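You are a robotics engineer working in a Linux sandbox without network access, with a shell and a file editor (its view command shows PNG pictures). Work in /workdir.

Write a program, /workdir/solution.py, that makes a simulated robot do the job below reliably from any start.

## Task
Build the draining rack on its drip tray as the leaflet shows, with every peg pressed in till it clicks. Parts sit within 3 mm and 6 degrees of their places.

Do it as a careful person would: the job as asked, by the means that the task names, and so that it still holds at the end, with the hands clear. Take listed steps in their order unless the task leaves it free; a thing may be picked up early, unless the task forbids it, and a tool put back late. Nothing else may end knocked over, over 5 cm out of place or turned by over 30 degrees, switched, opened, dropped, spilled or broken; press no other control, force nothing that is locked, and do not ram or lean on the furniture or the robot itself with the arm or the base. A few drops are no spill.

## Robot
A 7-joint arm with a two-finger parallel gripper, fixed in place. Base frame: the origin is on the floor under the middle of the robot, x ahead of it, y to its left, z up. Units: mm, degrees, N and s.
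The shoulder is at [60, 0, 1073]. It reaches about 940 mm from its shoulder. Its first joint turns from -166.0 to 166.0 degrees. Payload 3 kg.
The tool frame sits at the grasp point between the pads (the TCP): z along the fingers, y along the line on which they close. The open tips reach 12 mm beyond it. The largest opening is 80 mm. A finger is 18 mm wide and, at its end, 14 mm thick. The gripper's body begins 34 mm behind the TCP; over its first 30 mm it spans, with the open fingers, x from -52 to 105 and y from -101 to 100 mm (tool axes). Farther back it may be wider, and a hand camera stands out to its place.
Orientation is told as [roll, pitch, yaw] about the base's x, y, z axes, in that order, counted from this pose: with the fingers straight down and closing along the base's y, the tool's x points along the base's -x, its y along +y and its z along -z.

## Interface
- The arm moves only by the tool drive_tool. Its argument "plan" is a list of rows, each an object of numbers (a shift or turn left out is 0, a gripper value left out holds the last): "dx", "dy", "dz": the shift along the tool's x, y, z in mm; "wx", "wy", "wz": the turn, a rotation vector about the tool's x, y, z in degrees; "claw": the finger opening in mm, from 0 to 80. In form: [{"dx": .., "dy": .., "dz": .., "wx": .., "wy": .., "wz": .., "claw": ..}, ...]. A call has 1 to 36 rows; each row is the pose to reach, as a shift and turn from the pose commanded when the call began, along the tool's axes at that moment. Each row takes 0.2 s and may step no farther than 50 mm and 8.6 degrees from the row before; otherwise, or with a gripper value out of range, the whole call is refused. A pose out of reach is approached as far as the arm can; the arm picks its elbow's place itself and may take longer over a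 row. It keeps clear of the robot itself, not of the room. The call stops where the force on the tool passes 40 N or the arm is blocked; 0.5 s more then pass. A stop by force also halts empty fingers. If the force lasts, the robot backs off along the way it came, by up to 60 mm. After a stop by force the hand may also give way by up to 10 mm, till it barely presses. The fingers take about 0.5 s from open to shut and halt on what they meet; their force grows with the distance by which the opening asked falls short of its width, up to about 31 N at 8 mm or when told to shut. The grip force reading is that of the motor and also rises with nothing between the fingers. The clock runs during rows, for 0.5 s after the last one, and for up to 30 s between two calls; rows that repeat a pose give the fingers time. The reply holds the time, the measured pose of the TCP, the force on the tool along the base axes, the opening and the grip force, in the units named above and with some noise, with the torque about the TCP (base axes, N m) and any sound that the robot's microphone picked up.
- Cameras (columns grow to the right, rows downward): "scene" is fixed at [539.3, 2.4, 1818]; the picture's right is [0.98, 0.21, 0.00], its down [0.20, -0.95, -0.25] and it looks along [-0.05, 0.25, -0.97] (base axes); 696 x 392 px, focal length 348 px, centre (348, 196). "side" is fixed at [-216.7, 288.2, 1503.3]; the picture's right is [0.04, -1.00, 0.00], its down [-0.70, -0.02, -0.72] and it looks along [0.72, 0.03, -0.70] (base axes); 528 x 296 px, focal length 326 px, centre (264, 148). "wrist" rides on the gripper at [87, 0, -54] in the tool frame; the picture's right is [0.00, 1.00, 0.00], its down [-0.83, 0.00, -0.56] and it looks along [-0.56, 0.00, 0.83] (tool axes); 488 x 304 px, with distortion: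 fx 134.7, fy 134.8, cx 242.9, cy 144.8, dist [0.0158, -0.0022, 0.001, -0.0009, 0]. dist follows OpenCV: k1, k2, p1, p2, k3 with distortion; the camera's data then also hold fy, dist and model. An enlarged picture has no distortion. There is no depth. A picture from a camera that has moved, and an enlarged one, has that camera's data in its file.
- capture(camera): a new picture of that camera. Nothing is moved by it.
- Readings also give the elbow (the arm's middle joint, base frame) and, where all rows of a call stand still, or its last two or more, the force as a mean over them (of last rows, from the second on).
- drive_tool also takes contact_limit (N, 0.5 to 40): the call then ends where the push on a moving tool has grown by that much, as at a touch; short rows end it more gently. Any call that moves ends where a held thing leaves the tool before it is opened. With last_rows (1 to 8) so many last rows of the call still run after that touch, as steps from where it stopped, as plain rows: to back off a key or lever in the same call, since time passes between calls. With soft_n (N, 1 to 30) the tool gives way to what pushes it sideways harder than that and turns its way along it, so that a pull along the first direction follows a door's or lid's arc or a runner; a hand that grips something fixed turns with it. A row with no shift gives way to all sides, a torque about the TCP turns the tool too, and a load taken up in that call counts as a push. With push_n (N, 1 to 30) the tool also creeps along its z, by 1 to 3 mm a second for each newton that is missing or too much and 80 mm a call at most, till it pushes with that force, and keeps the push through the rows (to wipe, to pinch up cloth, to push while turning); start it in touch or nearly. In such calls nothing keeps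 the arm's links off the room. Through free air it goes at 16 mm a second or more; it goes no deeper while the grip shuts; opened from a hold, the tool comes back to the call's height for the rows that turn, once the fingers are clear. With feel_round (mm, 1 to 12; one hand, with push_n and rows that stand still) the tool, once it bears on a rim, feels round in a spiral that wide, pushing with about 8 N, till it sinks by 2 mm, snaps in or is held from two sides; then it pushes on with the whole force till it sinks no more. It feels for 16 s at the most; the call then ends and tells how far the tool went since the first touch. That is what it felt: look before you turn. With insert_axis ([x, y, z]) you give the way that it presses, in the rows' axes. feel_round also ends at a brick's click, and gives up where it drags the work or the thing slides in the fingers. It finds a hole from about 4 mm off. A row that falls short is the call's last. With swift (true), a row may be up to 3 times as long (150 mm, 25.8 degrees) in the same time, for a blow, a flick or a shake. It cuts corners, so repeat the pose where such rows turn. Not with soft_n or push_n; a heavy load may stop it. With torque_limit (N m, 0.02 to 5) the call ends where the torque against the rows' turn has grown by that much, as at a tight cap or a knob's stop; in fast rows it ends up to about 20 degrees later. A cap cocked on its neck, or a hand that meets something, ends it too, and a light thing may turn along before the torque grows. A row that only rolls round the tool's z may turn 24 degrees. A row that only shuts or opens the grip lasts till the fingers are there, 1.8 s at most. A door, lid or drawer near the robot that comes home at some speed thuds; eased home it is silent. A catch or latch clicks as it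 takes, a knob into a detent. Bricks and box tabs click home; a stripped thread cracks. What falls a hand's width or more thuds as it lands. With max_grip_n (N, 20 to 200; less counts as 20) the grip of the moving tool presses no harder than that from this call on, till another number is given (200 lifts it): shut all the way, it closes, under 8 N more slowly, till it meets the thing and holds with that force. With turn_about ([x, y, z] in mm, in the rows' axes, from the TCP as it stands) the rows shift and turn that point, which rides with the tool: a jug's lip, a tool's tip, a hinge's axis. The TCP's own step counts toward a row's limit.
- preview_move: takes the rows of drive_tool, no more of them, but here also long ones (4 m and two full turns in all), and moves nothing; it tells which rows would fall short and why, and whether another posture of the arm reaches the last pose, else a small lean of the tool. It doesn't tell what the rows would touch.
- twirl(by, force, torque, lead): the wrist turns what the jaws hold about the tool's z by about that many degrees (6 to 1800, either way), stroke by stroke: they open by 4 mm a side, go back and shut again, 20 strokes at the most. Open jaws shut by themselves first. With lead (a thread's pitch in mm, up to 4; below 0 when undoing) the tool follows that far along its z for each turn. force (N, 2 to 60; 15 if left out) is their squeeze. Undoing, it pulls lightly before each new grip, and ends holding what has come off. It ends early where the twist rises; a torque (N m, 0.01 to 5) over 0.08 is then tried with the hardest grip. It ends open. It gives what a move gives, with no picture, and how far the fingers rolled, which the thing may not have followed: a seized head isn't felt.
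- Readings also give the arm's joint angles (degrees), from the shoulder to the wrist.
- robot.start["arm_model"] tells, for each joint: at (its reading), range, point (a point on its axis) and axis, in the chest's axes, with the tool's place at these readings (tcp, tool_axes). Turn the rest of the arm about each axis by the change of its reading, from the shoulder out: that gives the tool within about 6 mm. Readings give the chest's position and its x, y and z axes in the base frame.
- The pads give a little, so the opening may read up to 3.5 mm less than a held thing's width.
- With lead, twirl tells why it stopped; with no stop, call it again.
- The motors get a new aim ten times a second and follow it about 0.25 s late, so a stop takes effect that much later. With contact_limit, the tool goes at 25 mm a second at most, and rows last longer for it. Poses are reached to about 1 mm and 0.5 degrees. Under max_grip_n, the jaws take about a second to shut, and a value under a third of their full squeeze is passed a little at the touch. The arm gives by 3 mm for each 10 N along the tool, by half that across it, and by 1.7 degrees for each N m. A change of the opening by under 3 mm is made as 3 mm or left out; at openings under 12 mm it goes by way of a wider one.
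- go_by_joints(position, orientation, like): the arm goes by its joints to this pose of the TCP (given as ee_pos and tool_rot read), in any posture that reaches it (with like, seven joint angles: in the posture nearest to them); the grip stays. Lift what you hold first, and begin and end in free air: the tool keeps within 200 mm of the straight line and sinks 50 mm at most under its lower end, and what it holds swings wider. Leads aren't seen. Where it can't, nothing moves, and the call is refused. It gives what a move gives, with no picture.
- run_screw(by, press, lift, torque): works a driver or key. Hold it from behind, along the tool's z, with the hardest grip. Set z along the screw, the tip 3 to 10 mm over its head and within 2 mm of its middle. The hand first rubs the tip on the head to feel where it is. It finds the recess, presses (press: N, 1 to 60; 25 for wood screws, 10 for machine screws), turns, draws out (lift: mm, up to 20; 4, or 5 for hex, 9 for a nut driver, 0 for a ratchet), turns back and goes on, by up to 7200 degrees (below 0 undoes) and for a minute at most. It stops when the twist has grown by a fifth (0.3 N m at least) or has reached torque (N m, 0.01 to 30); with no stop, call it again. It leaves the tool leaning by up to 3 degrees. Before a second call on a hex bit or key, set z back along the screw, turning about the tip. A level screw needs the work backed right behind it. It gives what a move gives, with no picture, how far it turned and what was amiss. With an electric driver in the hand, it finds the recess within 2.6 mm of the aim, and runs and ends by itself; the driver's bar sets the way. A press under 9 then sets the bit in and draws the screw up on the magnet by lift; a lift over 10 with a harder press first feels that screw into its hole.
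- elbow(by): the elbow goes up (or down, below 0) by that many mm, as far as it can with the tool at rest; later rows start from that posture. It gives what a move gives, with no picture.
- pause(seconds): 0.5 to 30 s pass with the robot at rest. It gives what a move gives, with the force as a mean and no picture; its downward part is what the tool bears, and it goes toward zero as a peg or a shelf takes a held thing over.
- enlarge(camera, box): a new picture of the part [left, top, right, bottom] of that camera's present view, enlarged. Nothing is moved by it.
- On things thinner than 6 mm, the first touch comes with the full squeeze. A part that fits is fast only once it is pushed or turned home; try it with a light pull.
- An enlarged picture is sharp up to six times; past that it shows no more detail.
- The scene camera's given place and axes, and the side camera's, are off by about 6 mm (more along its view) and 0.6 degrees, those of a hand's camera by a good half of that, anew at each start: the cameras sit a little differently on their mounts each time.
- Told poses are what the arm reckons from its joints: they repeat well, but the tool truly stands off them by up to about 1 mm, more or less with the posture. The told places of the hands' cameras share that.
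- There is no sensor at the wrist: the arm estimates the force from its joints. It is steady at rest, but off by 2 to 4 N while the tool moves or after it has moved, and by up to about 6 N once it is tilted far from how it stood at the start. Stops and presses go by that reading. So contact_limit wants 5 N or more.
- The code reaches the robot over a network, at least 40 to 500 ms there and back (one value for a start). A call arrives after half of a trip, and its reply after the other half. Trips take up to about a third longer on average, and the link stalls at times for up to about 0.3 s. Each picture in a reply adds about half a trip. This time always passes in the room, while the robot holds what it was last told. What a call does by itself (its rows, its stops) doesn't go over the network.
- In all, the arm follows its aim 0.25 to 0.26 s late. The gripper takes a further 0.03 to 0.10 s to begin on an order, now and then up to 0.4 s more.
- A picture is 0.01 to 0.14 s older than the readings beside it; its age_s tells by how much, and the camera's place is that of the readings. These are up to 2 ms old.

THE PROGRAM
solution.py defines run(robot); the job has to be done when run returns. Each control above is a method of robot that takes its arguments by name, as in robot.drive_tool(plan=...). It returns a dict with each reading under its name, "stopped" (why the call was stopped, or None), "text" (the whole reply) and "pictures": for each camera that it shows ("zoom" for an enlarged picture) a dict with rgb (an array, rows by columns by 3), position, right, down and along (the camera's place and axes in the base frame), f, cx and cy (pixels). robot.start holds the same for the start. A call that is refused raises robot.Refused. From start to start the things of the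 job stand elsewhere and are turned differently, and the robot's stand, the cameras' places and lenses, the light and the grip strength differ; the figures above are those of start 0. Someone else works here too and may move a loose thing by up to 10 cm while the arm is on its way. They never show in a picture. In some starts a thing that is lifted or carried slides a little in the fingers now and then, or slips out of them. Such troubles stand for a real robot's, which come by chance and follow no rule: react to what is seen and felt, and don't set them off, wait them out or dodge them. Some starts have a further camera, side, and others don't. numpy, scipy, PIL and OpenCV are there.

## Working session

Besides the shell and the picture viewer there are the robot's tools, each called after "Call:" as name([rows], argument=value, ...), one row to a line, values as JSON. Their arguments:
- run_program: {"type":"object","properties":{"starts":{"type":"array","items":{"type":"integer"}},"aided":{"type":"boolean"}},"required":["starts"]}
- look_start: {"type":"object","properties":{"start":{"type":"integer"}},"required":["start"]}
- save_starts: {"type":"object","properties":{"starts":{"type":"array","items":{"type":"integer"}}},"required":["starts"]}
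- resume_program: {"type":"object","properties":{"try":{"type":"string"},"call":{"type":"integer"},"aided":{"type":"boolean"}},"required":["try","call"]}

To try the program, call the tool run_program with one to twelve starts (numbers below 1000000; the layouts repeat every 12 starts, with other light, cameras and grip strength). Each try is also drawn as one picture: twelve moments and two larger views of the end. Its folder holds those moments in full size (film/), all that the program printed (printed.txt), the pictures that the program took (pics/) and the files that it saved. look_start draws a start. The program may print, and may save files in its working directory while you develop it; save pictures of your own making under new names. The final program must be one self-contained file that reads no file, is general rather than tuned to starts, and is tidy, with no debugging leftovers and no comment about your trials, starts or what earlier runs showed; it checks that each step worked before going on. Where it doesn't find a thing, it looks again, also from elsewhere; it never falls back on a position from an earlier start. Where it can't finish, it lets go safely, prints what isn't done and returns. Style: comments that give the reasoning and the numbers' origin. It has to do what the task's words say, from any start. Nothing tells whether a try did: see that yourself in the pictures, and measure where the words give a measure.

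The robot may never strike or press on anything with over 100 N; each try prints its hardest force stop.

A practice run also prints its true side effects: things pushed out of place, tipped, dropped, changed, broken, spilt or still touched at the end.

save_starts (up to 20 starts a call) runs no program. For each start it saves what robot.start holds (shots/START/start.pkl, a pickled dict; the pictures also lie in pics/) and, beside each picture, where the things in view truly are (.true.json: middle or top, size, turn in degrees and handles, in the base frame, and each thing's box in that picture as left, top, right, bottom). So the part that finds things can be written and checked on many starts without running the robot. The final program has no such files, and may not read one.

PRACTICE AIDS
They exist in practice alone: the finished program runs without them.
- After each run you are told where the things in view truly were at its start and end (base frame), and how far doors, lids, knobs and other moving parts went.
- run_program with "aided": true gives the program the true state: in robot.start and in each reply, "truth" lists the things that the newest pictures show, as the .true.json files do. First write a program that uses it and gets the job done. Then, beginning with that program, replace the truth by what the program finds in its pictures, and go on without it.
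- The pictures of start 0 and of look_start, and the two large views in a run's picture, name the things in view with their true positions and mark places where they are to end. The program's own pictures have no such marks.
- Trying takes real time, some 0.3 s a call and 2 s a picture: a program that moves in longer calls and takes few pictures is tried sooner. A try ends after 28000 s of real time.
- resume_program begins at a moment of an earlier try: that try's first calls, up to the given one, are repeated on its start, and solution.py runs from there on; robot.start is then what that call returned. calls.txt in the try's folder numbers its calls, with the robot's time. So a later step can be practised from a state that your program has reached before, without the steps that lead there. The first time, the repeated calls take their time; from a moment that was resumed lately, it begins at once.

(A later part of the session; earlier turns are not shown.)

```bash
cd /workdir; cat src/p3_plan.py
```

```text
# ---------------------------------------------------------------------------------------------- room

class HeightMap:
    """The highest point over each 2 mm cell of the bench, in the tray's frame.

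    What is clear of this map at some pose is clear straight above it too, so the hand always comes
    from above and leaves upward.
    """

    CELL, ORIGIN, SIZE = 2, np.array([-900, -500]), (950, 550)

    def __init__(self, tray, parts):
        self.tray, self.to_tray = tray, inv(tray)
        ticks = [o + self.CELL * np.arange(n) for o, n in zip(self.ORIGIN, self.SIZE)]
        u, v = np.meshgrid(*ticks, indexing="ij")
        heights = np.full(self.SIZE, TABLE_Z, np.float32)
        heights[self.within(u, v, BOARD_AREA)] = BOARD_Z
        heights[self.within(u, v, TRAY_AREA)] = RIM_Z
        heights[self.within(u, v, TRAY_AREA, -8)] = 0
        things = [(FITTINGS, tray), (HOLDER, tray)] + [(part.kind.shape, part.pose) for part in parts]
        for shape, T in things:
            points = apply(self.to_tray @ T, shape.skin(1.5))
            np.maximum.at(heights, self.cells(points), points[:, 2])
        self.solid = heights
        # The leaflet leans back by about 50 degrees, somewhere behind the tray: a ramp keeps the hand off.
        ramp = np.minimum(TABLE_Z + (v - 160) * np.tan(np.radians(55)), 330)
        behind = self.within(u, v, ((-450, 260), (160, 600)))
        self.maps = {0: np.where(behind, np.maximum(heights, ramp), heights).astype(np.float32)}

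    @staticmethod
    def within(u, v, area, margin=0):
        (u0, u1), (v0, v1) = area
        return (u >= u0 - margin) & (u <= u1 + margin) & (v >= v0 - margin) & (v <= v1 + margin)

    def cells(self, points):
        return tuple(np.clip((points[..., k] - self.ORIGIN[k]) / self.CELL + 0.5, 0, self.SIZE[k] - 1).astype(int)
                     for k in (0, 1))

    def top(self, points, margin):
        """The greatest height within margin of points in the tray's frame (margin below 0: the least)."""
        if margin not in self.maps:
            size = 2 * (abs(margin) // self.CELL) + 1
            disc = cv2.getStructuringElement(cv2.MORPH_ELLIPSE, (size, size))
            self.maps[margin] = (cv2.dilate if margin > 0 else cv2.erode)(self.maps[0], disc)
        return self.maps[margin][self.cells(points)]

    def lift(self, T, points):
        """How far points that ride on the poses T stay above what is truly under them."""
        points = apply(self.to_tray @ T, points)
        return (points[..., 2] - self.solid[self.cells(points)]).min(-1)

    def clearance(self, T, points, margin):
        """How far points that ride on the poses T stay above whatever lies within margin of them."""
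        points = apply((self.to_tray @ T).astype(np.float32), points.astype(np.float32))
        return (points[..., 2] - self.top(points, margin)).min(-1)


# ------------------------------------------------------------------------------------------ planning

@dataclass
class Plan:
    pick: np.ndarray     # the tool where it takes the part
    opening: float       # of the fingers on their way down
    width: float         # of the part between them
    in_hand: np.ndarray  # the part in the tool's frame
    target: np.ndarray   # where the part goes
    final: bool          # whether that is its seat


class Planner:
    """Chooses how to hold a part, and where to put it down in between if no one hold does the job.

    Costs are rough grades: 0 is ideal, and putting a part down once more costs REGRIP.
    """

    REGRIP = 5
    RELEASE = 10  # the fingers open by this much to let go

    def __init__(self, arm, room):
        self.arm, self.room = arm, room

    def rate(self, tools, openings):
        """The cost of having the tool at each of these poses, with the fingers at these openings."""
        room = self.room
        fingers = both_fingers(FINGER.skin(7), openings)
        cost = np.where(room.clearance(tools, fingers, 2) > 0.5, 0.0, np.inf)
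        ok = np.isfinite(cost)
        cost[ok] += np.where(room.clearance(tools[ok], HAND.skin(12), 6) > 2, 0, np.inf)
        ok = np.isfinite(cost)
        if not ok.any():
            return cost
        tools = tools[ok]
        _, strain, pivots = self.arm.solve(tools)
        # Forearm and wrist are about 60 thick in radius, round the line from the elbow to the flange.
        links = np.stack([(pivots[:, 3] + pivots[:, 4]) / 2, pivots[:, 4], apply(tools, -207 * Z[None])[:, 0]], 1)
        strain[room.clearance(pose(), links, 60) < 75] = np.inf
        tight = (room.clearance(tools, fingers[ok], 6) < 2.5) * 0.5 + (room.clearance(tools, HAND.skin(12), 12) < 6) * 1.5
        cost[ok] = strain + tight + (angle(tools[:, :3, 2], -Z) / 30) ** 2
        return cost

    def grade(self, kind, places, spare, misfit=3):
        """For the part at each place and each hold: the best symmetry's cost, its index and the tool's pose.

        The fingers always close along a level line; the pads turn a part that is askew by up to misfit.
        """
        grips, widths, _ = kind.grips
        tools = places[:, None, None] @ grips
        closing = tools[..., :3, 1]
        askew = np.degrees(np.arcsin(np.clip(abs(closing[..., 2]), 0, 1)))
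        usable = (askew < misfit) & (angle(tools[..., :3, 2], -Z) < 63)
        level = closing[usable] * (1, 1, 0)
        turns = swing(closing[usable], level / norm(level, axis=1, keepdims=True))
        tools[usable] = nudged(tools[usable], np.c_[np.zeros_like(turns), turns])
        openings = np.broadcast_to(np.minimum(widths + spare, 80)[:, None], usable.shape)
        cost = np.full(usable.shape, np.inf)
        for chunk in np.array_split(np.argwhere(usable), usable.sum() // 2000 + 1):
            at = tuple(chunk.T)
            cost[at] = self.rate(tools[at], openings[at]) + askew[at] / 15
        # Of equal ways, take the one with the camera on the robot's side: the wrist turns least.
        outward = tools[..., :3, 3] - self.arm.shoulder
        cost += 0.1 * (1 + np.sum(tools[..., :2, 0] * outward[..., :2], -1) / norm(outward[..., :2], axis=-1))
        best = cost.argmin(2)
        return cost.min(2), best, np.take_along_axis(tools, best[..., None, None, None], 2)[:, :, 0]

    def stopovers(self, kind, near):
        """Poses in which the part could be put down on a free, flat piece of the board, and their costs."""
        room = self.room
        (u0, u1), (v0, v1) = BOARD_AREA
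        spots = np.array([(u, v, BOARD_Z) for u in range(u0, u1, 15) for v in range(v0, v1, 15)], float)
        reach = norm(apply(room.tray, spots)[:, :2] - self.arm.shoulder[:2], axis=1)
        crowded = sum(np.clip(room.top(spots, margin) - RIM_Z, 0, 60) / 60 for margin in (40, 70, 110))
        cost = crowded + abs(reach - 580) / 150 + norm(apply(room.tray, spots) - near, axis=1) / 500
        places, costs = [], []
        for rest, rest_cost in kind.rests:
            if rest_cost is None:
                continue
            for yaw in (0,) if kind.is_round and rest[2, 2] > 0.9 else range(0, 360, 45):
                turned = about(Z, yaw) @ rest
                skin = apply(turned, kind.shape.skin(8))
                feet = spots[:, None] + skin[skin[:, 2] < skin[:, 2].min() + 25]
                flat = (room.top(feet, 24).max(1) <= BOARD_Z) & (room.top(feet, -10).min(1) >= BOARD_Z)
                if flat.any():
                    best = np.where(flat, cost, np.inf).argmin()
                    places.append(room.tray @ pose(spots[best] - kind.shape.lowest(turned) * Z) @ turned)
                    costs.append(self.REGRIP + rest_cost + cost[best] / 2)
        return np.array(places), np.array(costs)

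    def parking(self, part, in_hand, width):
        """Where a part can be put down as it is held now."""
        stops, costs = self.stopovers(part.kind, part.pose[:3, 3])
        if len(stops):
            places = (stops[:, None] @ part.kind.symmetries).reshape(-1, 4, 4)
            tools = places @ inv(in_hand)
            costs = np.repeat(costs, len(part.kind.symmetries))
            costs[(abs(tools[:, 2, 1]) > 0.1) | (angle(tools[:, :3, 2], -Z) > 70)] = np.inf
            ok = np.isfinite(costs)
            costs[ok] += self.rate(tools[ok], np.full(ok.sum(), min(80, width + 24)))
            if np.isfinite(costs.min()):
                return places[costs.argmin()]
        raise Trouble("there is no place to put it down")

    def run_up(self, tool, opening):
        """From where the tool comes to this pose, as a shift: back along itself if that is free, else up."""
        back = -30 * tool[:3, 2]
        poses = pose(np.outer((0.33, 0.67, 1), back)) @ tool
        free = (self.room.clearance(poses, HAND.skin(12), 6).min() > 2
                and self.room.clearance(poses, both_fingers(FINGER.skin(7), opening), 2).min() > 0.5)
        return back if free else 30 * Z

    def plan(self, part, seat, rng=None):
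        """The next handling of the part. With rng, good holds are shuffled, to get another one."""
        kind = part.kind
        grips, widths, hold_cost = kind.grips
        if rng is not None:
            hold_cost = hold_cost + rng.uniform(0, 1.5, len(hold_cost))
        # Open wide where there is room, as that forgives an error in the part's place.
        spares = (24, 10)
        T = part.pose
        if kind.is_round:  # count its turns from a level line: across the arm's reach, or across itself
            level = np.cross(Z, T[:3, 3] - self.arm.shoulder if abs(T[2, 2]) > 0.995 else T[:3, 2])
            level = np.cross(np.cross(T[:3, 2], level), T[:3, 2])
            level /= norm(level)
            T = frame([np.cross(level, T[:3, 2]), level, T[:3, 2]], T[:3, 3])
        graded = [self.grade(kind, T[None], spare, misfit=25) for spare in spares]
        pick_costs = np.array([g[0][0] + penalty for g, penalty in zip(graded, (0, 0.7))])
        pick_cost = pick_costs.min(0)

        places = seat[None]
        cost, symmetry, tools = self.grade(kind, places, self.RELEASE)
        cost += 2 * (angle(tools[..., :3, 2], -Z) / 30) ** 2 + hold_cost  # seating wants a straight, firm hold
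        onward = cost  # for each place and hold: the cost from putting the part down there to the end
        if np.min(pick_cost + hold_cost + onward) > self.REGRIP + 2:
            stops, stop_costs = self.stopovers(kind, part.pose[:3, 3])
            if len(stops):
                stop_cost, stop_symmetry, _ = self.grade(kind, stops, spares[0])
                for _ in range(3):  # a bar on its side may need three: into the open, on end, upright
                    remaining = (stop_cost + hold_cost + onward.min(0)).min(1)
                    onward = np.vstack([cost, stop_cost + (stop_costs + remaining)[:, None]])
                places, symmetry = np.vstack([places, stops]), np.vstack([symmetry, stop_symmetry])
        total = pick_cost + hold_cost + onward
        if not np.isfinite(total.min()):
            raise Trouble("no way to take it")
        place, hold = np.unravel_index(total.argmin(), total.shape)
        choice = pick_costs[:, hold].argmin()
        return Plan(pick=graded[choice][2][0, hold], opening=min(widths[hold] + spares[choice], 80),
                    width=widths[hold], in_hand=inv(grips[hold, symmetry[place, hold]]),
                    target=places[place], final=place == 0)
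```

```bash
cd /workdir; cat src/p4_vision.py
```

```text
# --------------------------------------------------------------------------------------------- vision

# Each material is a line in the plane of log(red / green) and log(green / blue), from glare to deep
# shade, with the tray taken as white. They were read off wrist pictures under varied light.
MATERIALS = {
    "board": [(0.09, 0.00), (0.24, 0.20)],
    "table": [(-0.17, 0.12), (-0.13, 0.03), (-0.05, -0.02)],
    "dark": [(0.00, 0.00), (0.00, -0.08)],  # all that is grey; of that only the dark counts
    "green": [(-0.40, 0.13), (-0.90, 0.22)],
    "pale wood": [(0.01, 0.10), (0.10, 0.22), (0.20, 0.29), (0.32, 0.52)],
    "red wood": [(0.27, 0.27), (0.40, 0.42), (0.50, 0.60)],
}


def sigmoid(x):
    return 0.5 + 0.5 * np.tanh(x / 2)


def sample(image, pixels):
    """The image's values at a two-dimensional array of pixel places."""
    pixels = pixels.astype(np.float32)
    return cv2.remap(image, pixels[..., 0], pixels[..., 1], cv2.INTER_LINEAR, borderMode=cv2.BORDER_REPLICATE)


class Camera:
    """What is learnt about a camera: how it truly sits against its told pose, and its colour cast."""

    def __init__(self):
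        self.mount, self.white = pose(), np.full(3, 215.0)


class View:
    """An enlarged, so undistorted, picture; for the wrist camera with the tool's pose and opening."""

    def __init__(self, picture, camera, tool=None, opening=None):
        self.rgb = picture["rgb"].astype(np.float32)
        self.size = np.array(self.rgb.shape[1::-1])
        self.f, self.centre = picture["f"], np.array([picture["cx"], picture["cy"]]) - 0.5
        self.told = frame([picture["right"], picture["down"], picture["along"]], picture["position"])
        self.camera, self.tool, self.opening = camera, tool, opening
        self.depths, self.likeness = None, {}

    @property
    def pose(self):
        return self.told @ self.camera.mount

    def project(self, points):
        """Pixels of points in the camera's frame."""
        return self.centre + self.f * points[..., :2] / np.maximum(points[..., 2:], 1)

    def cells(self, points, border=0):
        """The row and column of each point, and whether it lies in the picture."""
        pixels = self.project(points)
        inside = ((pixels >= border) & (pixels <= self.size - 1 - border)).all(-1) & (points[..., 2] > 10)
        pixels = np.clip(pixels + 0.5, 0, self.size - 1).astype(int)
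        return (pixels[..., 1], pixels[..., 0]), inside

    def cover(self, parts=()):
        """Notes for each pixel how far off the hand or one of these parts is there."""
        body = HAND.skin(3)
        hand = np.vstack([both_fingers(FINGER.skin(1.5), self.opening), body[body[:, 0] < 30]])
        points = np.vstack([apply(self.tool, hand)] + [apply(p.pose, p.kind.shape.skin(1.5)) for p in parts])
        points = apply(inv(self.pose), points)
        cells, inside = self.cells(points)
        depths = np.full(self.rgb.shape[:2], np.inf, np.float32)
        np.minimum.at(depths, (cells[0][inside], cells[1][inside]), points[inside, 2])
        size = 2 * int(self.f / 110) + 3  # closes the gaps between the points, from 100 mm on
        self.depths = cv2.erode(depths, np.ones((size, size), np.uint8))

    def like(self, colour):
        """How much each pixel looks like this material, from 0 to 1."""
        if not self.likeness:
            white = self.camera.white
            logs = np.log(cv2.GaussianBlur(self.rgb, (0, 0), 0.8) * (white[1] / white).astype(np.float32) + 4)
            tint = (logs[..., 0] - logs[..., 1]) + 1j * (logs[..., 1] - logs[..., 2])
            gaps = {}
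            for name, line in MATERIALS.items():
                line = [complex(*point) for point in line]
                gaps[name] = np.min([abs(tint - a - (b - a) * np.clip(((tint - a) / (b - a)).real, 0, 1))
                                     for a, b in zip(line, line[1:])], axis=0)
            for name, gap in gaps.items():
                rival = np.min([g for other, g in gaps.items() if other != name], axis=0)
                self.likeness[name] = sigmoid((rival - gap) / 0.02).astype(np.float32)
            self.likeness["dark"] *= sigmoid((np.log(0.5 * white[1]) - logs[..., 1]) / 0.12)
        return self.likeness[colour]


def outline(view, shape, T):
    """Points about 3 pixels apart on the visible edges of a shape at the pose T in the camera's frame.

    Gives the points in the shape's frame, their outward normals in the picture and their inner colours.
    """
    eye = inv(T)[:3, 3]
    loops = [(corners, colour, False) for corners, colour in zip(shape.pieces, shape.colours)]
    loops += [(corners, colour, True) for corners, facing, colour in shape.marks
              if angle(facing, (eye - corners[0]) / norm(eye - corners[0])) < 78]
    body = np.zeros(view.rgb.shape[:2], np.uint8)
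    found = [(np.zeros((0, 3)), np.zeros((0, 2)), np.zeros(0, object), np.zeros(0, bool))]
    for corners, colour, is_mark in loops:
        seen = apply(T, corners)
        if seen[:, 2].min() < 5:
            continue
        pixels = view.project(seen)
        a = cv2.convexHull(pixels.astype(np.float32), returnPoints=False)[:, 0]
        if not is_mark:
            cv2.fillConvexPoly(body, np.round(pixels[a] * 16).astype(np.int32), 1, shift=4)
        b = np.roll(a, -1)
        sides = pixels[b] - pixels[a]
        lengths = norm(sides, axis=1) + 1e-9
        ends = np.cumsum(lengths)
        along = np.arange(1.5, ends[-1], 3)
        i = np.searchsorted(ends, along)
        near, far = (ends[i] - along) / seen[a[i], 2], (along - ends[i] + lengths[i]) / seen[b[i], 2]
        points = corners[a[i]] + (corners[b[i]] - corners[a[i]]) * (far / (near + far))[:, None]
        normals = sides[i, ::-1] * (1, -1) / lengths[i, None]
        found.append((points, normals, np.full(len(i), colour, object), np.full(len(i), is_mark)))
    points, normals, colours, marked = (np.concatenate(column) for column in zip(*found))
    seen = apply(T, points)
    cells, keep = view.cells(seen, border=5)
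    beyond, _ = view.cells(seen + np.c_[normals, np.zeros(len(seen))] * seen[:, 2:] * 2.5 / view.f)
    keep &= marked | (body[beyond] == 0)  # where two pieces meet there is no edge
    if view.depths is not None:
        keep &= view.depths[cells] > seen[:, 2] - 6
    return points[keep], normals[keep], colours[keep]


def edges(view, pixels, normals, colours, reach):
    """The four best edges within reach along each normal: their offsets in pixels and their strengths."""
    steps = np.arange(-int(reach) - 3, int(reach) + 3.1, 0.5)
    lines = pixels[:, None] + steps[:, None] * normals[:, None]
    sideways = (normals[:, ::-1] * (1, -1))[:, None]
    profile = sum(sample(view.rgb, lines + k * sideways) for k in (-1, 0, 1)) / 3
    slope = 2 * gaussian_filter1d(profile, 1.8, axis=1, order=1)
    steep = norm(slope, axis=2)
    strength = np.tanh(norm(slope / (profile + 25), axis=2) / 0.08)
    for colour in set(colours) - {None}:  # an edge counts more where the part's own colour ends
        mine = colours == colour
        ending = -2 * gaussian_filter1d(sample(view.like(colour), lines[mine]), 3, axis=1, order=1)
        strength[mine] *= 0.4 + 0.6 * np.tanh(np.maximum(ending, -0.03) / 0.1)
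    before, after = np.roll(steep, 1, 1), np.roll(steep, -1, 1)
    strength *= (steep >= before) & (steep > after) & (abs(steps) <= reach)
    offsets = steps + np.clip(0.25 * (before - after) / (before - 2 * steep + after - 1e-6), -0.5, 0.5)
    best = np.argsort(-strength, axis=1)[:, :4]
    return np.take_along_axis(offsets, best, 1), np.take_along_axis(strength, best, 1)


@dataclass
class Match:
    values: np.ndarray
    support: float  # the share of the visible outline that lies on an edge of the picture
    length: int     # points on the visible outline


def fit(scene, doubt, reaches):
    """Finds the values that lay outlines on the pictures' edges.

    scene(values) lists (view, shape, pose in that camera's frame). doubt is how far each value may be
    expected to lie from 0, and reaches how far edges are sought in each round, in mm.
    """
    doubt = np.array(doubt, float)
    values, support, length = np.zeros(len(doubt)), 0.0, 0
    for reach in reaches:
        varied = [scene(values + step) for step in 0.01 * np.eye(len(values))]
        found = []
        for k, (view, shape, T) in enumerate(scene(values)):
            points, normals, colours = outline(view, shape, T)
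            if len(points) < 5:
                continue
            seen = apply(T, points)
            pixels, scale = view.project(seen), view.f / np.median(seen[:, 2])
            slopes = [np.sum((view.project(apply(other[k][2], points)) - pixels) * normals, 1) / 0.01
                      for other in varied]
            span = np.clip(reach * scale, 2.5, 40)
            found.append((np.transpose(slopes), *edges(view, pixels, normals, colours, span),
                          np.full(len(points), span), np.full(len(points), max(1.0, 0.6 * scale))))
        if not found:
            return Match(values, 0.0, 0)
        slopes, offsets, strengths, spans, slack = (np.concatenate(column) for column in zip(*found))
        step, rows = np.zeros(len(values)), np.arange(len(slopes))
        for share in (0.8, 0.6, 0.45, 0.35, 0.3, 0.3):  # each point trusts the strong edge near the fit so far
            misses = offsets - (slopes @ step)[:, None]
            weights = strengths / (1 + (misses / (share * spans[:, None])) ** 2) ** 2
            choice = weights.argmax(1)
            weighted = slopes.T * weights[rows, choice] / 4  # neighbours err alike: taken as 2 pixels each
            step = np.linalg.solve(weighted @ slopes + np.diag(doubt ** -2),
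                                   weighted @ offsets[rows, choice] - values / doubt ** 2)
        values = values + step
        misses = offsets - (slopes @ step)[:, None]
        support = np.mean(np.max(np.minimum(1, strengths / 0.3) * (abs(misses) < slack[:, None]), axis=1))
        length = len(slopes)
    return Match(values, float(support), length)


def freedom(T, shifts, turns):
    """Six steps for nudged(): these shifts along T's axes and these turns about them."""
    return block_diag(T[:3, :3].T * np.array(shifts)[:, None], T[:3, :3].T * np.array(turns)[:, None])


def looseness(kind, T, size):
    """Steps that each move the part's outline by about size; a long part slides more easily lengthwise."""
    half = np.vstack(kind.shape.pieces).max(0)
    radii = np.sqrt(np.sum(half ** 2) - half ** 2)
    return freedom(T, size * np.maximum(1, half / 35), np.minimum(2 * size, np.degrees(size / radii)))


def fit_pose(views, shape, guess, steps, reaches=(4, 2.5, 1.5, 1)):
    """Fits a pose that may differ from the guess by about one of each of the steps."""
    steps = steps[steps.any(1)]
    cameras = [inv(view.pose) for view in views]

    def scene(values):
        T = nudged(guess, values @ steps)
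        return [(view, shape, camera @ T) for view, camera in zip(views, cameras)]

    match = fit(scene, np.ones(len(steps)), reaches)
    return nudged(guess, match.values @ steps), match


def contrast(views, shape, T, tries, gap):
    """For poses near T: how unlike the picture is gap mm inside and outside the outline, from 0 to 1."""
    total, count = np.zeros(len(tries)), 40  # what shows only a short piece of outline counts for less
    for view in views:
        camera = inv(view.pose)
        points, normals, colours = outline(view, shape, camera @ T)
        if len(points) < 5:
            continue
        every = len(points) // 120 + 1
        points, normals, colours = points[::every], normals[::every], colours[::every]
        seen = apply(camera @ tries, points)
        pixels = view.project(seen)
        across = normals * np.clip(gap * view.f / np.median(seen[..., 2]), 1.5, 15)
        inner, outer = sample(view.rgb, pixels - across), sample(view.rgb, pixels + across)
        strength = np.tanh(norm((inner - outer) / ((inner + outer) / 2 + 25), axis=2) / 0.4)
        for colour in set(colours) - {None}:
            mine, like = colours == colour, view.like(colour)
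            ending = sample(like, (pixels - across)[:, mine]) - sample(like, (pixels + across)[:, mine])
            strength[:, mine] = 0.3 * strength[:, mine] + 0.7 * ending
        total, count = total + every * strength.sum(1), count + every * len(points)
    return total / count


def grope(views, shape, T, steps):
    """Homes in on a pose from several steps off, by ever closer random tries. Gives it with its contrast."""
    rng = np.random.default_rng(0)
    for size in (1.5, 1.2, 1, 0.8, 0.6, 0.4, 0.25):
        moves = rng.normal(0, size, (250, len(steps))) @ steps
        scores = contrast(views, shape, T, nudged(T, moves), 3.5 * size)
        T = nudged(T, moves[np.argsort(-scores)[:8]].mean(0))
    return T, contrast(views, shape, T, T[None], 1.5)[0]


def shown(views, colour, points):
    """The colour's likeness summed over the views at these points, and how many views see each one."""
    total = count = 0
    for view in views:
        cells, inside = view.cells(apply(inv(view.pose).astype(np.float32), points.astype(np.float32)))
        inside &= view.depths[cells] > 1e6  # what a known thing may account for is left out
        total, count = total + view.like(colour)[cells] * inside, count + inside
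    return total, count


def evidence(views, kind, poses):
    """How much more of its colours the views show on the part than round it, for a stack of poses."""
    score = 0
    for colour, on, off in kind.probes:
        total, count = shown(views, colour, apply(poses, np.vstack([on, off])))
        share = (total + 0.05) / (count + 0.25)  # a point that no view sees counts as 0.2
        score = score + share[:, :len(on)].mean(1) - 0.6 * share[:, len(on):].mean(1)
    return score / len(kind.probes)


def candidates(views, kind, room, near=None):
    """Poses in which the views may show such a part, each with its contrast, the likeliest first."""
    spots = np.mgrid[-620:720:6, -260:300:6, :1].reshape(3, -1).T.astype(float)
    if near is not None:
        spots = spots[norm(apply(room.tray, spots)[:, :2] - near[:2], axis=1) < 160]
    spots[:, 2] = room.solid[room.cells(spots)]
    colour, on, _ = kind.probes[0]
    middle, skin = pose(-on.mean(0)), spread(kind.shape.skin(3), 60)
    found = []
    for rest, _ in kind.rests:
        turned = rest @ middle
        places = spots - kind.shape.lowest(turned) * Z
        total, seen = shown(views, colour, apply(room.tray, places))
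        share = total / (seen + 0.5)
        best = np.argsort(-share)[:400]
        best = best[share[best] > 0.25]
        if not len(best):
            continue
        yaws = [0] if kind.is_round and abs(rest[2, 2]) > 0.9 else np.arange(0, 360, 7)
        poses = room.tray @ (pose(places[best, None], np.multiply.outer(yaws, Z)) @ turned).reshape(-1, 4, 4)
        poses = raised(poses, -room.lift(poses, skin))
        scores = np.concatenate([evidence(views, kind, part) for part in np.array_split(poses, len(yaws) // 8 + 1)])
        for _ in range(3):
            if scores.max() > 0.15:
                T = poses[scores.argmax()]
                scores[norm((poses - T)[:, :3, 3], axis=1) < 30] = 0
                T, score = grope(views, kind.shape, T, looseness(kind, T, 3.5))
                if -8 < room.lift(T, skin) < 8:  # it neither floats nor sinks
                    found.append((T, score))
    return sorted(found, key=lambda item: -item[1])


def lookalikes(kind, T):
    """Poses that look much like T: a bar rolled onto another face, the divider with its fins turned."""
    if kind is DIVIDER:
        return T @ about(Z, (0, 30, 60))
    return T[None] if kind.is_round else T @ about(X, (0, 90, 180, 270))


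def measure(views, kind, guess, room):
    """The exact pose of a loose part from close views, and how well it matches."""
    T, _ = grope(views, kind.shape, guess, looseness(kind, guess, 2.5))
    fits = [fit_pose(views, kind.shape, other, looseness(kind, other, 3), (6, 4, 2.5, 1.5, 1))
            for other in lookalikes(kind, T)]
    T, match = max(fits, key=lambda item: item[1].support)
    # Pictures tell tilt and height least well. If the part all but rests flat, take it that it does.
    ups = np.array([(rest @ symmetry)[2, :3] for rest, _ in kind.rests for symmetry in kind.symmetries])
    up = T[:3, :3] @ ups[np.argmax(ups @ T[2, :3])]
    if angle(up, Z) < 7:
        flat = nudged(T, np.r_[0, 0, 0, swing(up, Z)])
        gaps = room.tray[2, 3] + np.array([TABLE_Z, BOARD_Z, 0]) - kind.shape.lowest(flat)
        gap = gaps[abs(gaps).argmin()]
        if abs(gap) < 3.5:
            flat, flat_match = fit_pose(views, kind.shape, raised(flat, gap), np.diag((3.0, 3, 0.3, 0, 0, 3)))
            if flat_match.support > match.support - 0.1:
                return flat, flat_match
    return T, match


def match_tray(view, around, span, cell, margin, yaws, heights):
    """Slides a plan of the tray and its surroundings over the picture, as seen from above.

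    Tries each yaw and floor height within span of the point around. Gives the likeness and the pose.
    """
    (u0, u1), (v0, v1) = TRAY_AREA
    corner = np.array([u0 - margin[0], v0 - margin[1]])
    v, u = np.mgrid[corner[1]:v1 + margin[1]:cell, corner[0]:u1 + margin[0]:cell]
    plan = np.full(u.shape + (2,), (-0.14, -0.15), np.float32)  # redness and brightness against the tray's
    plan[HeightMap.within(u, v, BOARD_AREA)] = 0.21, -0.7
    plan[HeightMap.within(u, v, TRAY_AREA)] = 0, 0
    green = np.round((FITTINGS.skin(3)[:, :2] - corner) / cell).astype(int)
    plan[green[:, 1], green[:, 0]] = -0.4, -0.6
    plan[np.hypot(u - RING[0], v - RING[1]) < 27] = 0, 0
    logs = np.log(cv2.GaussianBlur(view.rgb, (0, 0), 1) + 4)
    channels = [logs[..., 0] - logs[..., 1], np.ascontiguousarray(logs[..., 1])]
    rows, columns = (n + 2 * int(span / cell) for n in u.shape)
    grid = np.stack([*np.mgrid[:rows, :columns][::-1], np.zeros((rows, columns))], -1) * cell
    grid[..., :2] += corner - int(span / cell) * cell
    best = (-1, None)
    for yaw, height in itertools.product(yaws, heights):
        T = pose((*around[:2], height), yaw * Z)
        pixels = view.project(apply(inv(view.pose) @ raised(T, RIM_Z), grid))
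        likeness = sum(weight * cv2.matchTemplate(sample(channel, pixels), plan[..., k].copy(), cv2.TM_CCOEFF_NORMED)
                       for k, (channel, weight) in enumerate(zip(channels, (0.7, 0.3))))
        _, peak, _, where = cv2.minMaxLoc(likeness)
        if peak > best[0]:
            best = (peak, T @ pose((*((np.array(where) - int(span / cell)) * cell), 0)))
    return best


def pad_edges(opening):
    """Two sharp edges of each black pad, on the camera's side: its tip and its back."""
    lines = both_fingers(np.array([(9, 2.5, 9.4), (9, 7.5, 9.4), (9, 9.2, 0), (9, 9.2, 8)]), opening)
    return Shape([], None, [(line, X, None) for line in lines.reshape(4, 2, 3)])


def calibrate(views, pad_views, tray):
    """Fits the tray's pose and the wrist camera's mount together; the pads tie the camera to the tool."""
    pads = [(view, pad_edges(view.opening)) for view in pad_views]
    camera = views[0].camera
    for stage, reaches in ((views, (10, 8, 6, 4, 3)), (None, (5, 3, 2, 1.5, 1, 1))):
        mount = camera.mount

        def scene(values):
            undo = inv(mount @ pose(values[:3], values[3:6]))
            T = nudged(tray, np.r_[values[6:9], 0, 0, values[9]])
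            return ([(view, FITTINGS, undo @ inv(view.told) @ T) for view in views]
                    + [(view, shape, undo @ inv(view.told) @ view.tool) for view, shape in pads if not stage])

        match = fit(scene, (3, 3, 5, 0.5, 0.5, 0.5, 10, 10, 15, 3), reaches)
        camera.mount = mount @ pose(match.values[:3], match.values[3:6])
        tray = nudged(tray, np.r_[match.values[6:9], 0, 0, match.values[9]])
    return tray, match


def tray_white(views, tray):
    """The colour of the bare tray, leaving out what is overexposed."""
    floor = apply(tray, np.mgrid[-60:61:6, -80:81:6, :1].reshape(3, -1).T)
    colours = []
    for view in views:
        cells, inside = view.cells(apply(inv(view.pose), floor))
        colours.append(view.rgb[cells][inside])
    colours = np.vstack(colours)
    limit = max(245, np.percentile(colours.max(1), 10))
    return np.median(colours[colours.max(1) <= limit], axis=0)


def is_there(views, shape, T, match):
    """True fits rest on edges for over 0.7 of the outline and have a contrast over 0.55; false ones far less."""
    return match.length > 25 and match.support > 0.62 and contrast(views, shape, T, T[None], 1.5)[0] > 0.3
```

```bash
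cd /workdir; cat src/p5_job.py; cat dev/tail.py
```

```text
# ------------------------------------------------------------------------------------------------ job

@dataclass(eq=False)
class Part:
    kind: Kind
    pose: np.ndarray
    seat: np.ndarray = None  # set once it has been put in its place


class Job:
    BENCH_Z = 750  # about the height of the bench; the tray's own is then measured
    # An empty hand travels this high over the tray: above the tallest part, even one that was moved.
    SAFE_HEIGHT = 165

    def __init__(self, robot):
        self.robot, self.arm = robot, Arm(robot)
        self.camera = Camera()
        self.lens = robot.start["pictures"]["wrist"]
        self.eye = inv(self.arm.pose) @ View(self.lens, self.camera).told  # in the tool's frame
        self.tray, self.parts = None, []
        self.load = None  # the held part and its pose in the tool's frame
        self.rng = np.random.default_rng(0)

    def others(self, part):
        return [other for other in self.parts if other is not part]

    def room(self, without=None):
        return HeightMap(self.tray, self.others(without))

    # ---- moving and looking

    def travel(self, goal, claw=None):
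        """Up, across and down: as low as is safe with a part, so that one that slips doesn't fall far."""
        arm = self.arm
        height = max(arm.pose[2, 3], goal[2, 3])
        if self.tray is not None:
            openings = np.linspace(arm.width, arm.width if claw is None else claw, 3)
            points = [HAND.skin(12), *both_fingers(FINGER.skin(7), openings)]
            if self.load:
                points.append(apply(self.load[1], self.load[0].kind.shape.skin(8)))
            else:
                height = max(height, self.tray[2, 3] + self.SAFE_HEIGHT)
            way = np.vstack([arm.pose[None], arm.path(goal, 12, 4)])
            room = self.room(self.load and self.load[0])
            height = max(height, np.max(way[:, 2, 3] + 15 - room.clearance(way, np.vstack(points), 20)))
        if height > arm.pose[2, 3] + 1:
            arm.go(raised(arm.pose, height - arm.pose[2, 3]))
        arm.go(raised(goal, height - goal[2, 3]), claw)
        if height > goal[2, 3] + 1:
            arm.go(goal)

    def shoot(self, points=None):
        """A wrist picture from where the hand is: of all that it sees, or closed in on these points."""
        size = np.array(self.lens["rgb"].shape[1::-1])
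        middle, share = size / 2, 1
        if points is not None:
            seen = apply(inv(self.arm.pose @ self.eye), points)
            pixels = (self.lens["cx"], self.lens["cy"]) + self.lens["f"] * seen[:, :2] / np.maximum(seen[:, 2:], 10)
            low, high = np.clip(pixels.min(0) - 14, 0, size), np.clip(pixels.max(0) + 14, 0, size)
            share = np.clip(np.max((high - low) / size), 1 / 4, 1)
            middle = np.clip((low + high) / 2, share * size / 2, size - share * size / 2)
        box = np.r_[middle - share * size / 2, middle + share * size / 2]
        reply = self.robot.enlarge(camera="wrist", box=[int(round(edge)) for edge in box])
        return View(reply["pictures"]["zoom"], self.camera, self.arm.pose, self.arm.width)

    def hover(self, point, height, ahead=0, aside=0, yaw=0, lean=0, claw=80):
        """Takes the hand over a point, the camera on the robot's side; it stays nearer if that is too far."""
        bearing = self.arm.bearing(point)
        backs = np.arange(0, 400, 20)
        offsets = np.c_[ahead - backs, np.full(len(backs), aside), height + backs / 3]
        poses = pose(point, bearing * Z) @ pose(offsets, yaw * Z) @ about(Y, -lean) @ DOWN
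        if self.tray is not None:
            hand = np.vstack([HAND.skin(12), both_fingers(FINGER.skin(7), claw)])
            short = np.maximum(30 - self.room().clearance(poses, hand, 30),
                               self.tray[2, 3] + self.SAFE_HEIGHT - poses[:, 2, 3])
            poses = raised(poses, np.maximum(short, 0))
        reachable = np.flatnonzero(self.arm.solve(poses)[1] < 1.5)
        if not len(reachable):
            raise Trouble("there is no place to look from")
        self.travel(poses[reachable[0]], claw)

    def look(self, part, T, yaw=0):
        """Two close views, 110 mm apart, of a part that is thought to be at T."""
        corners = apply(T, np.vstack(part.kind.shape.pieces))
        top = np.r_[T[:2, 3], corners[:, 2].max()]
        height = 85 + 0.7 * norm(corners[:, :2] - top[:2], axis=1).max()
        sideways = about(Z, self.arm.bearing(top))[:3, 1]
        nearer = 1 if (self.arm.pose[:3, 3] - top) @ sideways > 0 else -1
        views = []
        for side in (nearer, -nearer):
            self.hover(top, height, aside=55 * side, yaw=yaw)
            views.append(self.shoot(corners))
            views[-1].cover(self.others(part))
        return views

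    # ---- finding things

    def find_tray(self):
        """Finds the tray from the ceiling, then from above it, and calibrates the wrist camera on it."""
        arm, middle = self.arm, np.array([[np.mean(TRAY_AREA[0]), 0, 0]])
        for swivel in (0, -70, 70):  # the arm may hide too much: then it swings aside
            if swivel:
                aside = about(Z, arm.bearing(arm.pose[:3, 3]) + swivel)
                self.travel(pose(arm.shoulder) @ aside @ pose((400, 0, 50)) @ DOWN)
            size = self.robot.start["pictures"]["scene"]["rgb"].shape
            view = View(self.robot.enlarge(camera="scene", box=[0, 0, size[1], size[0]])["pictures"]["zoom"], Camera())
            axis = view.pose[:3, 2]
            centre = view.pose[:3, 3] + axis * (self.BENCH_Z - view.pose[2, 3]) / axis[2]
            likeness, rough = match_tray(view, centre, 600, 8, (330, 130), range(0, 360, 5), [self.BENCH_Z])
            if likeness < 0.45:
                continue
            centre = apply(rough, middle)[0]
            self.hover(centre, 300, ahead=-40)
            wide = self.shoot()
            yaws = turn_of(rough)[2] + np.add.outer((0, 180), range(-8, 9, 2)).ravel()
            likeness, tray = match_tray(wide, centre, 130, 3, (40, 40), yaws, self.BENCH_Z + np.arange(-48, 49, 8))
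            if likeness < 0.65:
                continue
            self.tray = tray
            # Views from different distances, sides and leans tell the camera's errors from the tray's place.
            centre, corners = apply(tray, middle)[0], apply(tray, np.vstack(FITTINGS.pieces))
            views, pad_views = [self.shoot(corners)], []
            for height, ahead, yaw, lean in ((200, -70, 0, 25), (200, -20, 80, 0), (200, -20, -80, 0), (180, 30, 0, -22)):
                self.hover(centre, height, ahead, yaw=yaw, lean=lean)
                views.append(self.shoot(corners))
            for opening in (30, 70):  # leaning back, the camera has the white tray behind the pads
                self.hover(tray[:3, 3], 130, ahead=-45, lean=-22, claw=opening)
                pad_views.append(self.shoot(apply(arm.pose, both_fingers(FINGER.skin(7), opening))))
            self.camera.white = tray_white(views, tray)
            self.tray, match = calibrate(views, pad_views, tray)
            if match.support > 0.7:
                return
            self.tray, self.camera.mount = None, pose()
        raise Trouble("the tray was not found")

    def survey(self, spots, yaw=0):
        """Wide views from high over these places in the tray's frame."""
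        views = []
        for spot in apply(self.tray, np.array(spots, float)):
            self.hover(spot, 290, ahead=-50, yaw=yaw)
            views.append(self.shoot(apply(pose(spot, self.arm.bearing(spot) * Z),
                                          block((-200, 230), (-280, 280), (0,)))))
        return views

    def survey_bench(self, again=False):
        along = np.arange(-420, 600, 190) + 95 * again
        if norm(self.arm.pose[:3, 3] - apply(self.tray, 600 * X[None])) < 600:
            along = along[::-1]
        return self.survey([(u, 40 if again else -30, 0) for u in along], yaw=40 * again)

    def confirm(self, part, guess, yaw=0):
        """Looks closely where the part may be, and takes its pose from that if it is there."""
        views = self.look(part, guess, yaw)
        T, match = measure(views, part.kind, guess, self.room(part))
        if not is_there(views, part.kind.shape, T, match):
            return False
        part.pose = T
        return True

    def search(self, part, views, near=None):
        for view in views:
            view.cover(self.others(part))
        found = candidates(views, part.kind, self.room(part), near)
        return any(self.confirm(part, T) for T, score in found[:3] if score > 0.3)

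    def locate(self, part):
        """Finds a part afresh: where it was last, then round there, then all over the bench, twice."""
        if self.confirm(part, part.pose):
            return
        last = part.pose[:3, 3]
        spot = apply(inv(self.tray), last[None])[0] * (1, 1, 0)
        if not (self.search(part, self.survey([spot - 80 * X, spot + 80 * X]), last)
                or self.search(part, self.survey_bench()) or self.search(part, self.survey_bench(again=True))):
            raise Trouble("it was not found")

    def find_parts(self):
        """Pegs are looked for in their holder when their turn comes; all other parts lie anywhere."""
        for kind, rows, half in ((PEG, HOLDER_PLATE_V, 40), (TALL_PEG, [HOLDER_TALL_V], 65)):
            self.parts += [Part(kind, self.tray @ pose((u, v, BOARD_Z + half))) for v in rows for u in HOLDER_U]
        missing = [POT, DIVIDER, RAIL, RAIL, BEARER, BEARER]
        for again in (False, True):
            views = self.survey_bench(again)
            for kind in list(missing):
                part = Part(kind, None)
                if self.search(part, views):
                    self.parts.append(part)
                    missing.remove(kind)
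            if not missing:
                return
        raise Trouble("not found: " + ", ".join(kind.name for kind in missing))

    def notice_changes(self, part):
        """Loose parts nearby that are no longer where they were are found again, so as not to hit them."""
        view = self.shoot()
        for other in self.others(part):
            if other.seat is None and not other.kind.clicks and norm((other.pose - part.pose)[:3, 3]) < 330:
                view.cover(self.others(other))
                T, match = fit_pose([view], other.kind.shape, other.pose, np.diag((2.0, 2, 0, 0, 0, 1)), (4, 3))
                if match.length > 25 and match.support < 0.45:
                    self.locate(other)

    # ---- handling

    def take(self, part, plan):
        arm, shape = self.arm, part.kind.shape
        run_up = Planner(arm, self.room(part)).run_up(plan.pick, plan.opening)
        start = pose(run_up) @ plan.pick
        # A last look, with the finger tips clear of the part: it may have been moved meanwhile.
        above = raised(start, max(0, apply(part.pose, shape.skin(8))[:, 2].max() + 25 - start[2, 3]))
        self.travel(above, plan.opening)
        view = self.shoot(apply(part.pose, shape.skin(8)))
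        view.cover(self.others(part))
        T, match = fit_pose([view], shape, part.pose, np.diag((2.0, 2, 0.3, 0.3, 0.3, 1)))
        if match.length > 40 and (match.support < 0.5 or norm((T - part.pose)[:3, 3]) > 4):
            raise Trouble("it is no longer where it was")
        if above[2, 3] > start[2, 3] + 1 and arm.slide((start - arm.pose)[:3, 3], 10):
            raise Trouble("the hand met something")
        arm.settle(start)
        if arm.slide(-run_up, 10) and norm((arm.pose - plan.pick)[:3, 3]) > 3:
            arm.slide(run_up / 2)
            raise Trouble("the fingers met something")
        arm.grip(0)
        if not plan.width - 3.5 < arm.width < plan.width + 2:  # the pads give by up to 3.5
            arm.grip(plan.opening)
            raise Trouble("the fingers did not close on it as they should")
        arm.holding, self.load = True, (part, plan.in_hand)
        arm.slide(25 * Z)  # straight out of the holder, which is 20 deep

    def check_hold(self):
        """Sees how the part truly sits in the fingers: it can only slide and turn flat between the pads."""
        part, in_hand = self.load
        tool, shape = self.arm.pose, part.kind.shape
        T = tool @ in_hand
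        view = self.shoot(apply(T, shape.skin(8)))
        view.cover()
        x, y, z = tool[:3, :3].T
        pivot = np.cross(np.radians(y), (T - tool)[:3, 3])
        steps = np.array([np.r_[x, 0, 0, 0], np.r_[z, 0, 0, 0], np.r_[pivot, y], np.r_[0.3 * y, 0, 0, 0],
                          np.r_[0, 0, 0, 0.3 * x], np.r_[0, 0, 0, 0.3 * z],
                          np.r_[0, 0, 0, T[:3, 2] * 3 * (part.kind is DIVIDER)]])
        best, match = fit_pose([view], shape, T, steps * 0.7)
        steps[:3] *= 4
        slid, slid_match = fit_pose([view], shape, grope([view], shape, T, steps)[0], steps)
        if slid_match.support > match.support + 0.05:
            best, match = slid, slid_match
        self.load = part, inv(tool) @ best
        return match

    def line_up(self, target, height):
        """Carries the part to so high above a pose. Gives the tool's pose for having it there."""
        part = self.load[0]
        self.travel(raised(target @ inv(self.load[1]), height + 12))
        self.check_hold()
        tool = target @ inv(self.load[1])
        opening = np.array([self.arm.width + 6])
        if not np.isfinite(Planner(self.arm, self.room(part)).rate(raised(tool, 2)[None], opening)[0]):
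            raise Trouble("it has slid too far in the fingers")
        if norm(turn_of(tool @ inv(self.arm.pose))) > 5:
            self.travel(raised(tool, height + 12))
        self.arm.settle(raised(tool, height))
        return tool

    def let_go(self, opening):
        arm, (part, in_hand) = self.arm, self.load
        if arm.push > 6:  # the arm gives by 0.3 mm for each newton, and would spring down
            arm.slide(0.3 * (arm.push - 3) * Z)
        part.pose, self.load = arm.pose @ in_hand, None
        arm.grip(opening)
        arm.slide(Planner(arm, self.room(part)).run_up(arm.pose, opening))

    def put_down(self, target):
        """Stands or lays the part on the board, lowering it till it touches."""
        self.line_up(target, 10)
        self.arm.slide(-18 * Z, 6, stride=3)
        self.let_go(min(80, self.arm.width + 24))

    def insert(self, seat):
        """Lowers the held part into its seat; a peg is then pressed till it clicks."""
        arm, part = self.arm, self.load[0]
        entry = part.kind.entry
        for _ in range(3):
            tool = self.line_up(seat, entry + 7)

            def proud():
                return arm.pose[2, 3] - tool[2, 3]

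            arm.clicked = False
            arm.slide(-(proud() + 4) * Z, 8, stride=5)
            if proud() > min(entry - 4, 3 if not part.kind.clicks else entry):  # it stands on the mouth's edge
                arm.drive([pose()] * 5, push_n=10, feel_round=6, insert_axis=(-arm.pose[2, :3]).tolist())
                if 3 < proud() < entry - 4 and not arm.clicked:
                    arm.slide(-(proud() + 4) * Z, 10, stride=5)
            # A peg clicks at about 15 N. Steps of 3 mm add 10 N at most, and push straighter than push_n.
            for _ in range(8 * (part.kind.clicks and proud() < entry - 4)):
                if arm.clicked or arm.push > 26:
                    break
                arm.slide(-3 * Z)
            if arm.clicked if part.kind.clicks and arm.push < 26 else proud() < 3:
                return self.let_go(min(80, arm.width + Planner.RELEASE))
            arm.slide((entry + 12 - proud()) * Z)
        raise Trouble("it would not go in")

    def is_seated(self, part, seat):
        """Whether the part is seen within the task's 3 mm and 6 degrees of its seat."""
        views = self.look(part, seat)
        T, match = fit_pose(views, part.kind.shape, seat, np.diag((1.5, 1.5, 1.5, 0.7, 0.7, 1)))
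        if not is_there(views, part.kind.shape, T, match):
            return False
        part.pose = T
        return norm((T - seat)[:3, 3]) < 3 and angle(T[:3, 2], Z) < 5

    def free_hand(self):
        """After trouble: puts a held part down on the nearest free spot, or else right where it is."""
        if self.load and self.arm.holding:
            part, in_hand = self.load
            part.pose = self.arm.pose @ in_hand
            try:
                self.put_down(Planner(self.arm, self.room(part)).parking(part, in_hand, self.arm.width))
            except Trouble:
                if self.arm.holding:
                    self.arm.slide((self.tray[2, 3] + TABLE_Z - self.arm.pose[2, 3]) * Z, 6)
                    self.let_go(min(80, self.arm.width + 24))
        if self.load:  # it fell, somewhere under the hand
            part, in_hand = self.load
            T = self.arm.pose @ in_hand
            part.pose, self.load = raised(T, -self.room(part).lift(T, part.kind.shape.skin(8))), None

    def fit(self, part, seat):
        """Brings one part into its seat, by way of other poses if need be, and sees that it is there."""
        failures = 0
        for _ in range(12):
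            try:
                self.locate(part)
                self.notice_changes(part)
                plan = Planner(self.arm, self.room(part)).plan(part, seat, self.rng if failures > 1 else None)
                self.take(part, plan)
                if not plan.final:
                    self.put_down(plan.target)
                    continue
                self.insert(plan.target)
                if self.is_seated(part, plan.target):
                    part.seat = plan.target
                    return
                raise Trouble("it is not seen in its place")
            except Trouble as trouble:
                print(f"{part.kind.name}: {trouble}")
                self.free_hand()
                failures += 1
                if failures == 6:
                    break
        raise Trouble(f"a {part.kind.name} could not be fitted")

    def place(self, kind, seat):
        """Fits the next part of a kind: upright ones first, which leaves room to turn the others over."""
        loose = [part for part in self.parts if part.kind is kind and part.seat is None]
        part = min(loose, key=lambda part: part.pose[2, 2] < 0.9)
        self.fit(part, seat)
        return part

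    def build(self):
        """The leaflet's steps. Each seat is reckoned from the measured pose of what carries it."""
        self.find_tray()
        self.find_parts()
        tray = self.tray

        def level(part):
            return pose(part.pose[:3, 3], turn_of(part.pose)[2] * Z)

        for u in (SEAT_U, -SEAT_U):
            self.place(BEARER, tray @ pose((u, 0, 13), 90 * Z))
        rails = [self.place(RAIL, tray @ pose((0, v, 25))) for v in (NOTCH_V, -NOTCH_V)]
        for rail in rails:
            for u in HOLES:
                self.place(PEG, level(rail) @ pose((u, 0, 38)))
        pot = self.place(POT, tray @ pose((*RING, 45)))
        self.place(DIVIDER, pose((*pot.pose[:2, 3], tray[2, 3] + 58), turn_of(tray)))
        for socket in SOCKETS:
            self.place(TALL_PEG, tray @ pose((*socket, 65)))


def run(robot):
    job = Job(robot)
    try:
        job.build()
        print("The rack is built.")
    except Trouble as trouble:
        print(f"Stopped: {trouble}")
    job.hover(job.tray[:3, 3], 300, ahead=-150)


# ======== development tail: logs what the program does (not part of the final program) ========
import pickle as _pk, time as _tm, traceback as _tb, functools as _ft
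np.set_printoptions(precision=1, suppress=True, linewidth=200)
_L = {'f': None, 'job': None, 'n': 0, 'truth': None, 'views': [], 'calls': 0}
def _log(*a): print('%3d %5.0f' % (_L['calls'], _L['job'].arm.state['clock']), *a, file=_L['f'], flush=True)
def _loc(T):
    tr = _L['job'].tray
    T = T if tr is None else inv(tr) @ T
    return '%s up%s' % (T[:3, 3], T[2, :3].round(2).tolist())
_NAMES = {'bearer': 'short bearer', 'rail': 'peg rail', 'plate peg': 'plate peg', 'tall peg': 'tall glass peg', 'pot': 'cutlery pot', 'divider': 'cutlery divider'}
def _err(kind, T):
    c = [t for t in _L['truth'] or [] if t['name'] == _NAMES[kind.name]]
    if not c: return ''
    t = min(c, key=lambda t: norm(T[:3, 3] - t['centre']))
    return 'ERR%s tilt %.0f/%.0f' % (T[:3, 3] - t['centre'], angle(T[:3, 2], Z), t['tilt'])
def _draw(views, shape, T, tag):
    ims = []
    for v in views:
        im = v.rgb.astype(np.uint8).copy(); Tc = inv(v.pose) @ T
        for q in v.project(apply(Tc, outline(v, shape, Tc)[0])): im[int(q[1] + .5), int(q[0] + .5)] = (255, 0, 255)
        ims.append(im)
    _L['n'] += 1; name = 'v%03d_%s' % (_L['n'], tag.replace(' ', ''))
    cv2.imwrite(name + '.jpg', np.hstack(ims)[..., ::-1], [1, 92]); return name
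class _Robot:
    def __init__(s, r): s._r = r; s.start = r.start; s.Refused = r.Refused
    def __getattr__(s, k):
        f = getattr(s._r, k)
        def g(**kw):
            r = f(**kw); _L['calls'] += 1
            if r.get('truth') is not None: _L['truth'] = r['truth']
            if k == 'enlarge': _L['views'].append((_L['calls'], r['pictures']['zoom'], _L['job'].arm.pose, _L['job'].arm.width))
            if k == 'drive_tool':
                x = [l[:110] for l in r['text'].split('\n') if l.split(':')[0] not in ('clock','ee_pos','tool_rot','wrist_force','moment','width','grasp_force','joint angles','elbow','chest position','chest axes',"joints allow a turn about the tool's z of",'truth','mean force')]
                x = ['TOUCH' if 'changed by as much' in l else l for l in x]
                if x or abs(r['wrist_force'][2]) > 6: _log('      ', [o for o in kw if o != 'plan'], 'z', r['ee_pos'][2], 'F', r['wrist_force'], 'w', r['width'], x)
            return r
        return g
def _wrap(owner, name, after):
    f = owner[name] if isinstance(owner, dict) else getattr(owner, name)
    @_ft.wraps(f)
    def g(*a, **k):
        r = f(*a, **k); after(r, *a); return r
    if isinstance(owner, dict): owner[name] = g
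    else: setattr(owner, name, g)
def _there(r, views, shape, T, m):
    kind = [k for k in (BEARER, RAIL, PEG, TALL_PEG, POT, DIVIDER) if k.shape is shape][0]
    _log('  see', kind.name, r, _loc(T), 's%.2f n%d c%.2f' % (m.support, m.length, contrast(views, shape, T, T[None], 1.5)[0]), _err(kind, T), _draw(views, shape, T, kind.name))
_wrap(globals(), 'is_there', _there)
_wrap(globals(), 'match_tray', lambda r, *a: _log('match %.2f' % r[0], r[1][:3, 3], turn_of(r[1])))
_wrap(globals(), 'calibrate', lambda r, v, *a: _log('calib', r[0][:3, 3], '%.2f s%.2f' % (turn_of(r[0])[2], r[1].support), v[0].camera.mount[:3, 3], turn_of(v[0].camera.mount), v[0].camera.white))
_wrap(globals(), 'candidates', lambda r, v, kind, *a: _log('cands', kind.name, [('%.2f' % s, (inv(_L['job'].tray) @ T)[:3, 3].round().astype(int).tolist()) for T, s in r[:4]]))
_wrap(Planner, 'plan', lambda r, s, part, *a: _log('PLAN', part.kind.name, 'lean %.0f>%.0f' % (angle(r.pick[:3, 2], -Z), angle((r.target @ inv(r.in_hand))[:3, 2], -Z)), 'grip', inv(r.in_hand)[:3, 3], 'open', r.opening, 'FINAL' if r.final else 'VIA', _loc(r.target)))
_last = {}
_fp = fit_pose
def fit_pose(views, shape, *a, **k):
    r = _fp(views, shape, *a, **k); _last['views'] = views; _last.setdefault('s', []).append('%.2f' % r[1].support); return r
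_ch = Job.check_hold
def _check_hold(s):
    before = s.load[1]; _last['s'] = []; m = _ch(s); part, now = s.load; T = s.arm.pose @ now
    _log('  hold', 'd', (now - before)[:3, 3], turn_of(now @ inv(before)), _last['s'], 'n', m.length, 'w', s.arm.width, _err(part.kind, T), _draw(_last['views'], part.kind.shape, T, 'hold')); return m
Job.check_hold = _check_hold
_ti = Trouble.__init__
def _trouble(s, *a):
    _ti(s, *a); _log('TROUBLE', a, _loc(_L['job'].arm.pose), _L['job'].arm.state['joint angles'], _last.get('s', [])[-1:])
Trouble.__init__ = _trouble
_ji = Job.__init__
def _job_init(s, r): _ji(s, r); _L['job'] = s
Job.__init__ = _job_init
_run = run
def run(robot):
    _L['f'] = open('log.txt', 'w'); t = _tm.time()
    try: _run(_Robot(robot))
    except Exception: _log(_tb.format_exc()); raise
    finally:
        j = _L['job']; _log('END real %.0f s, cpu %.0f s' % (_tm.time() - t, _tm.process_time()))
        _pk.dump(dict(views=_L['views'], tray=j.tray, mount=j.camera.mount, white=j.camera.white, parts=[(p.kind.name, p.pose) for p in j.parts]), open('dump.pkl', 'wb'))
```

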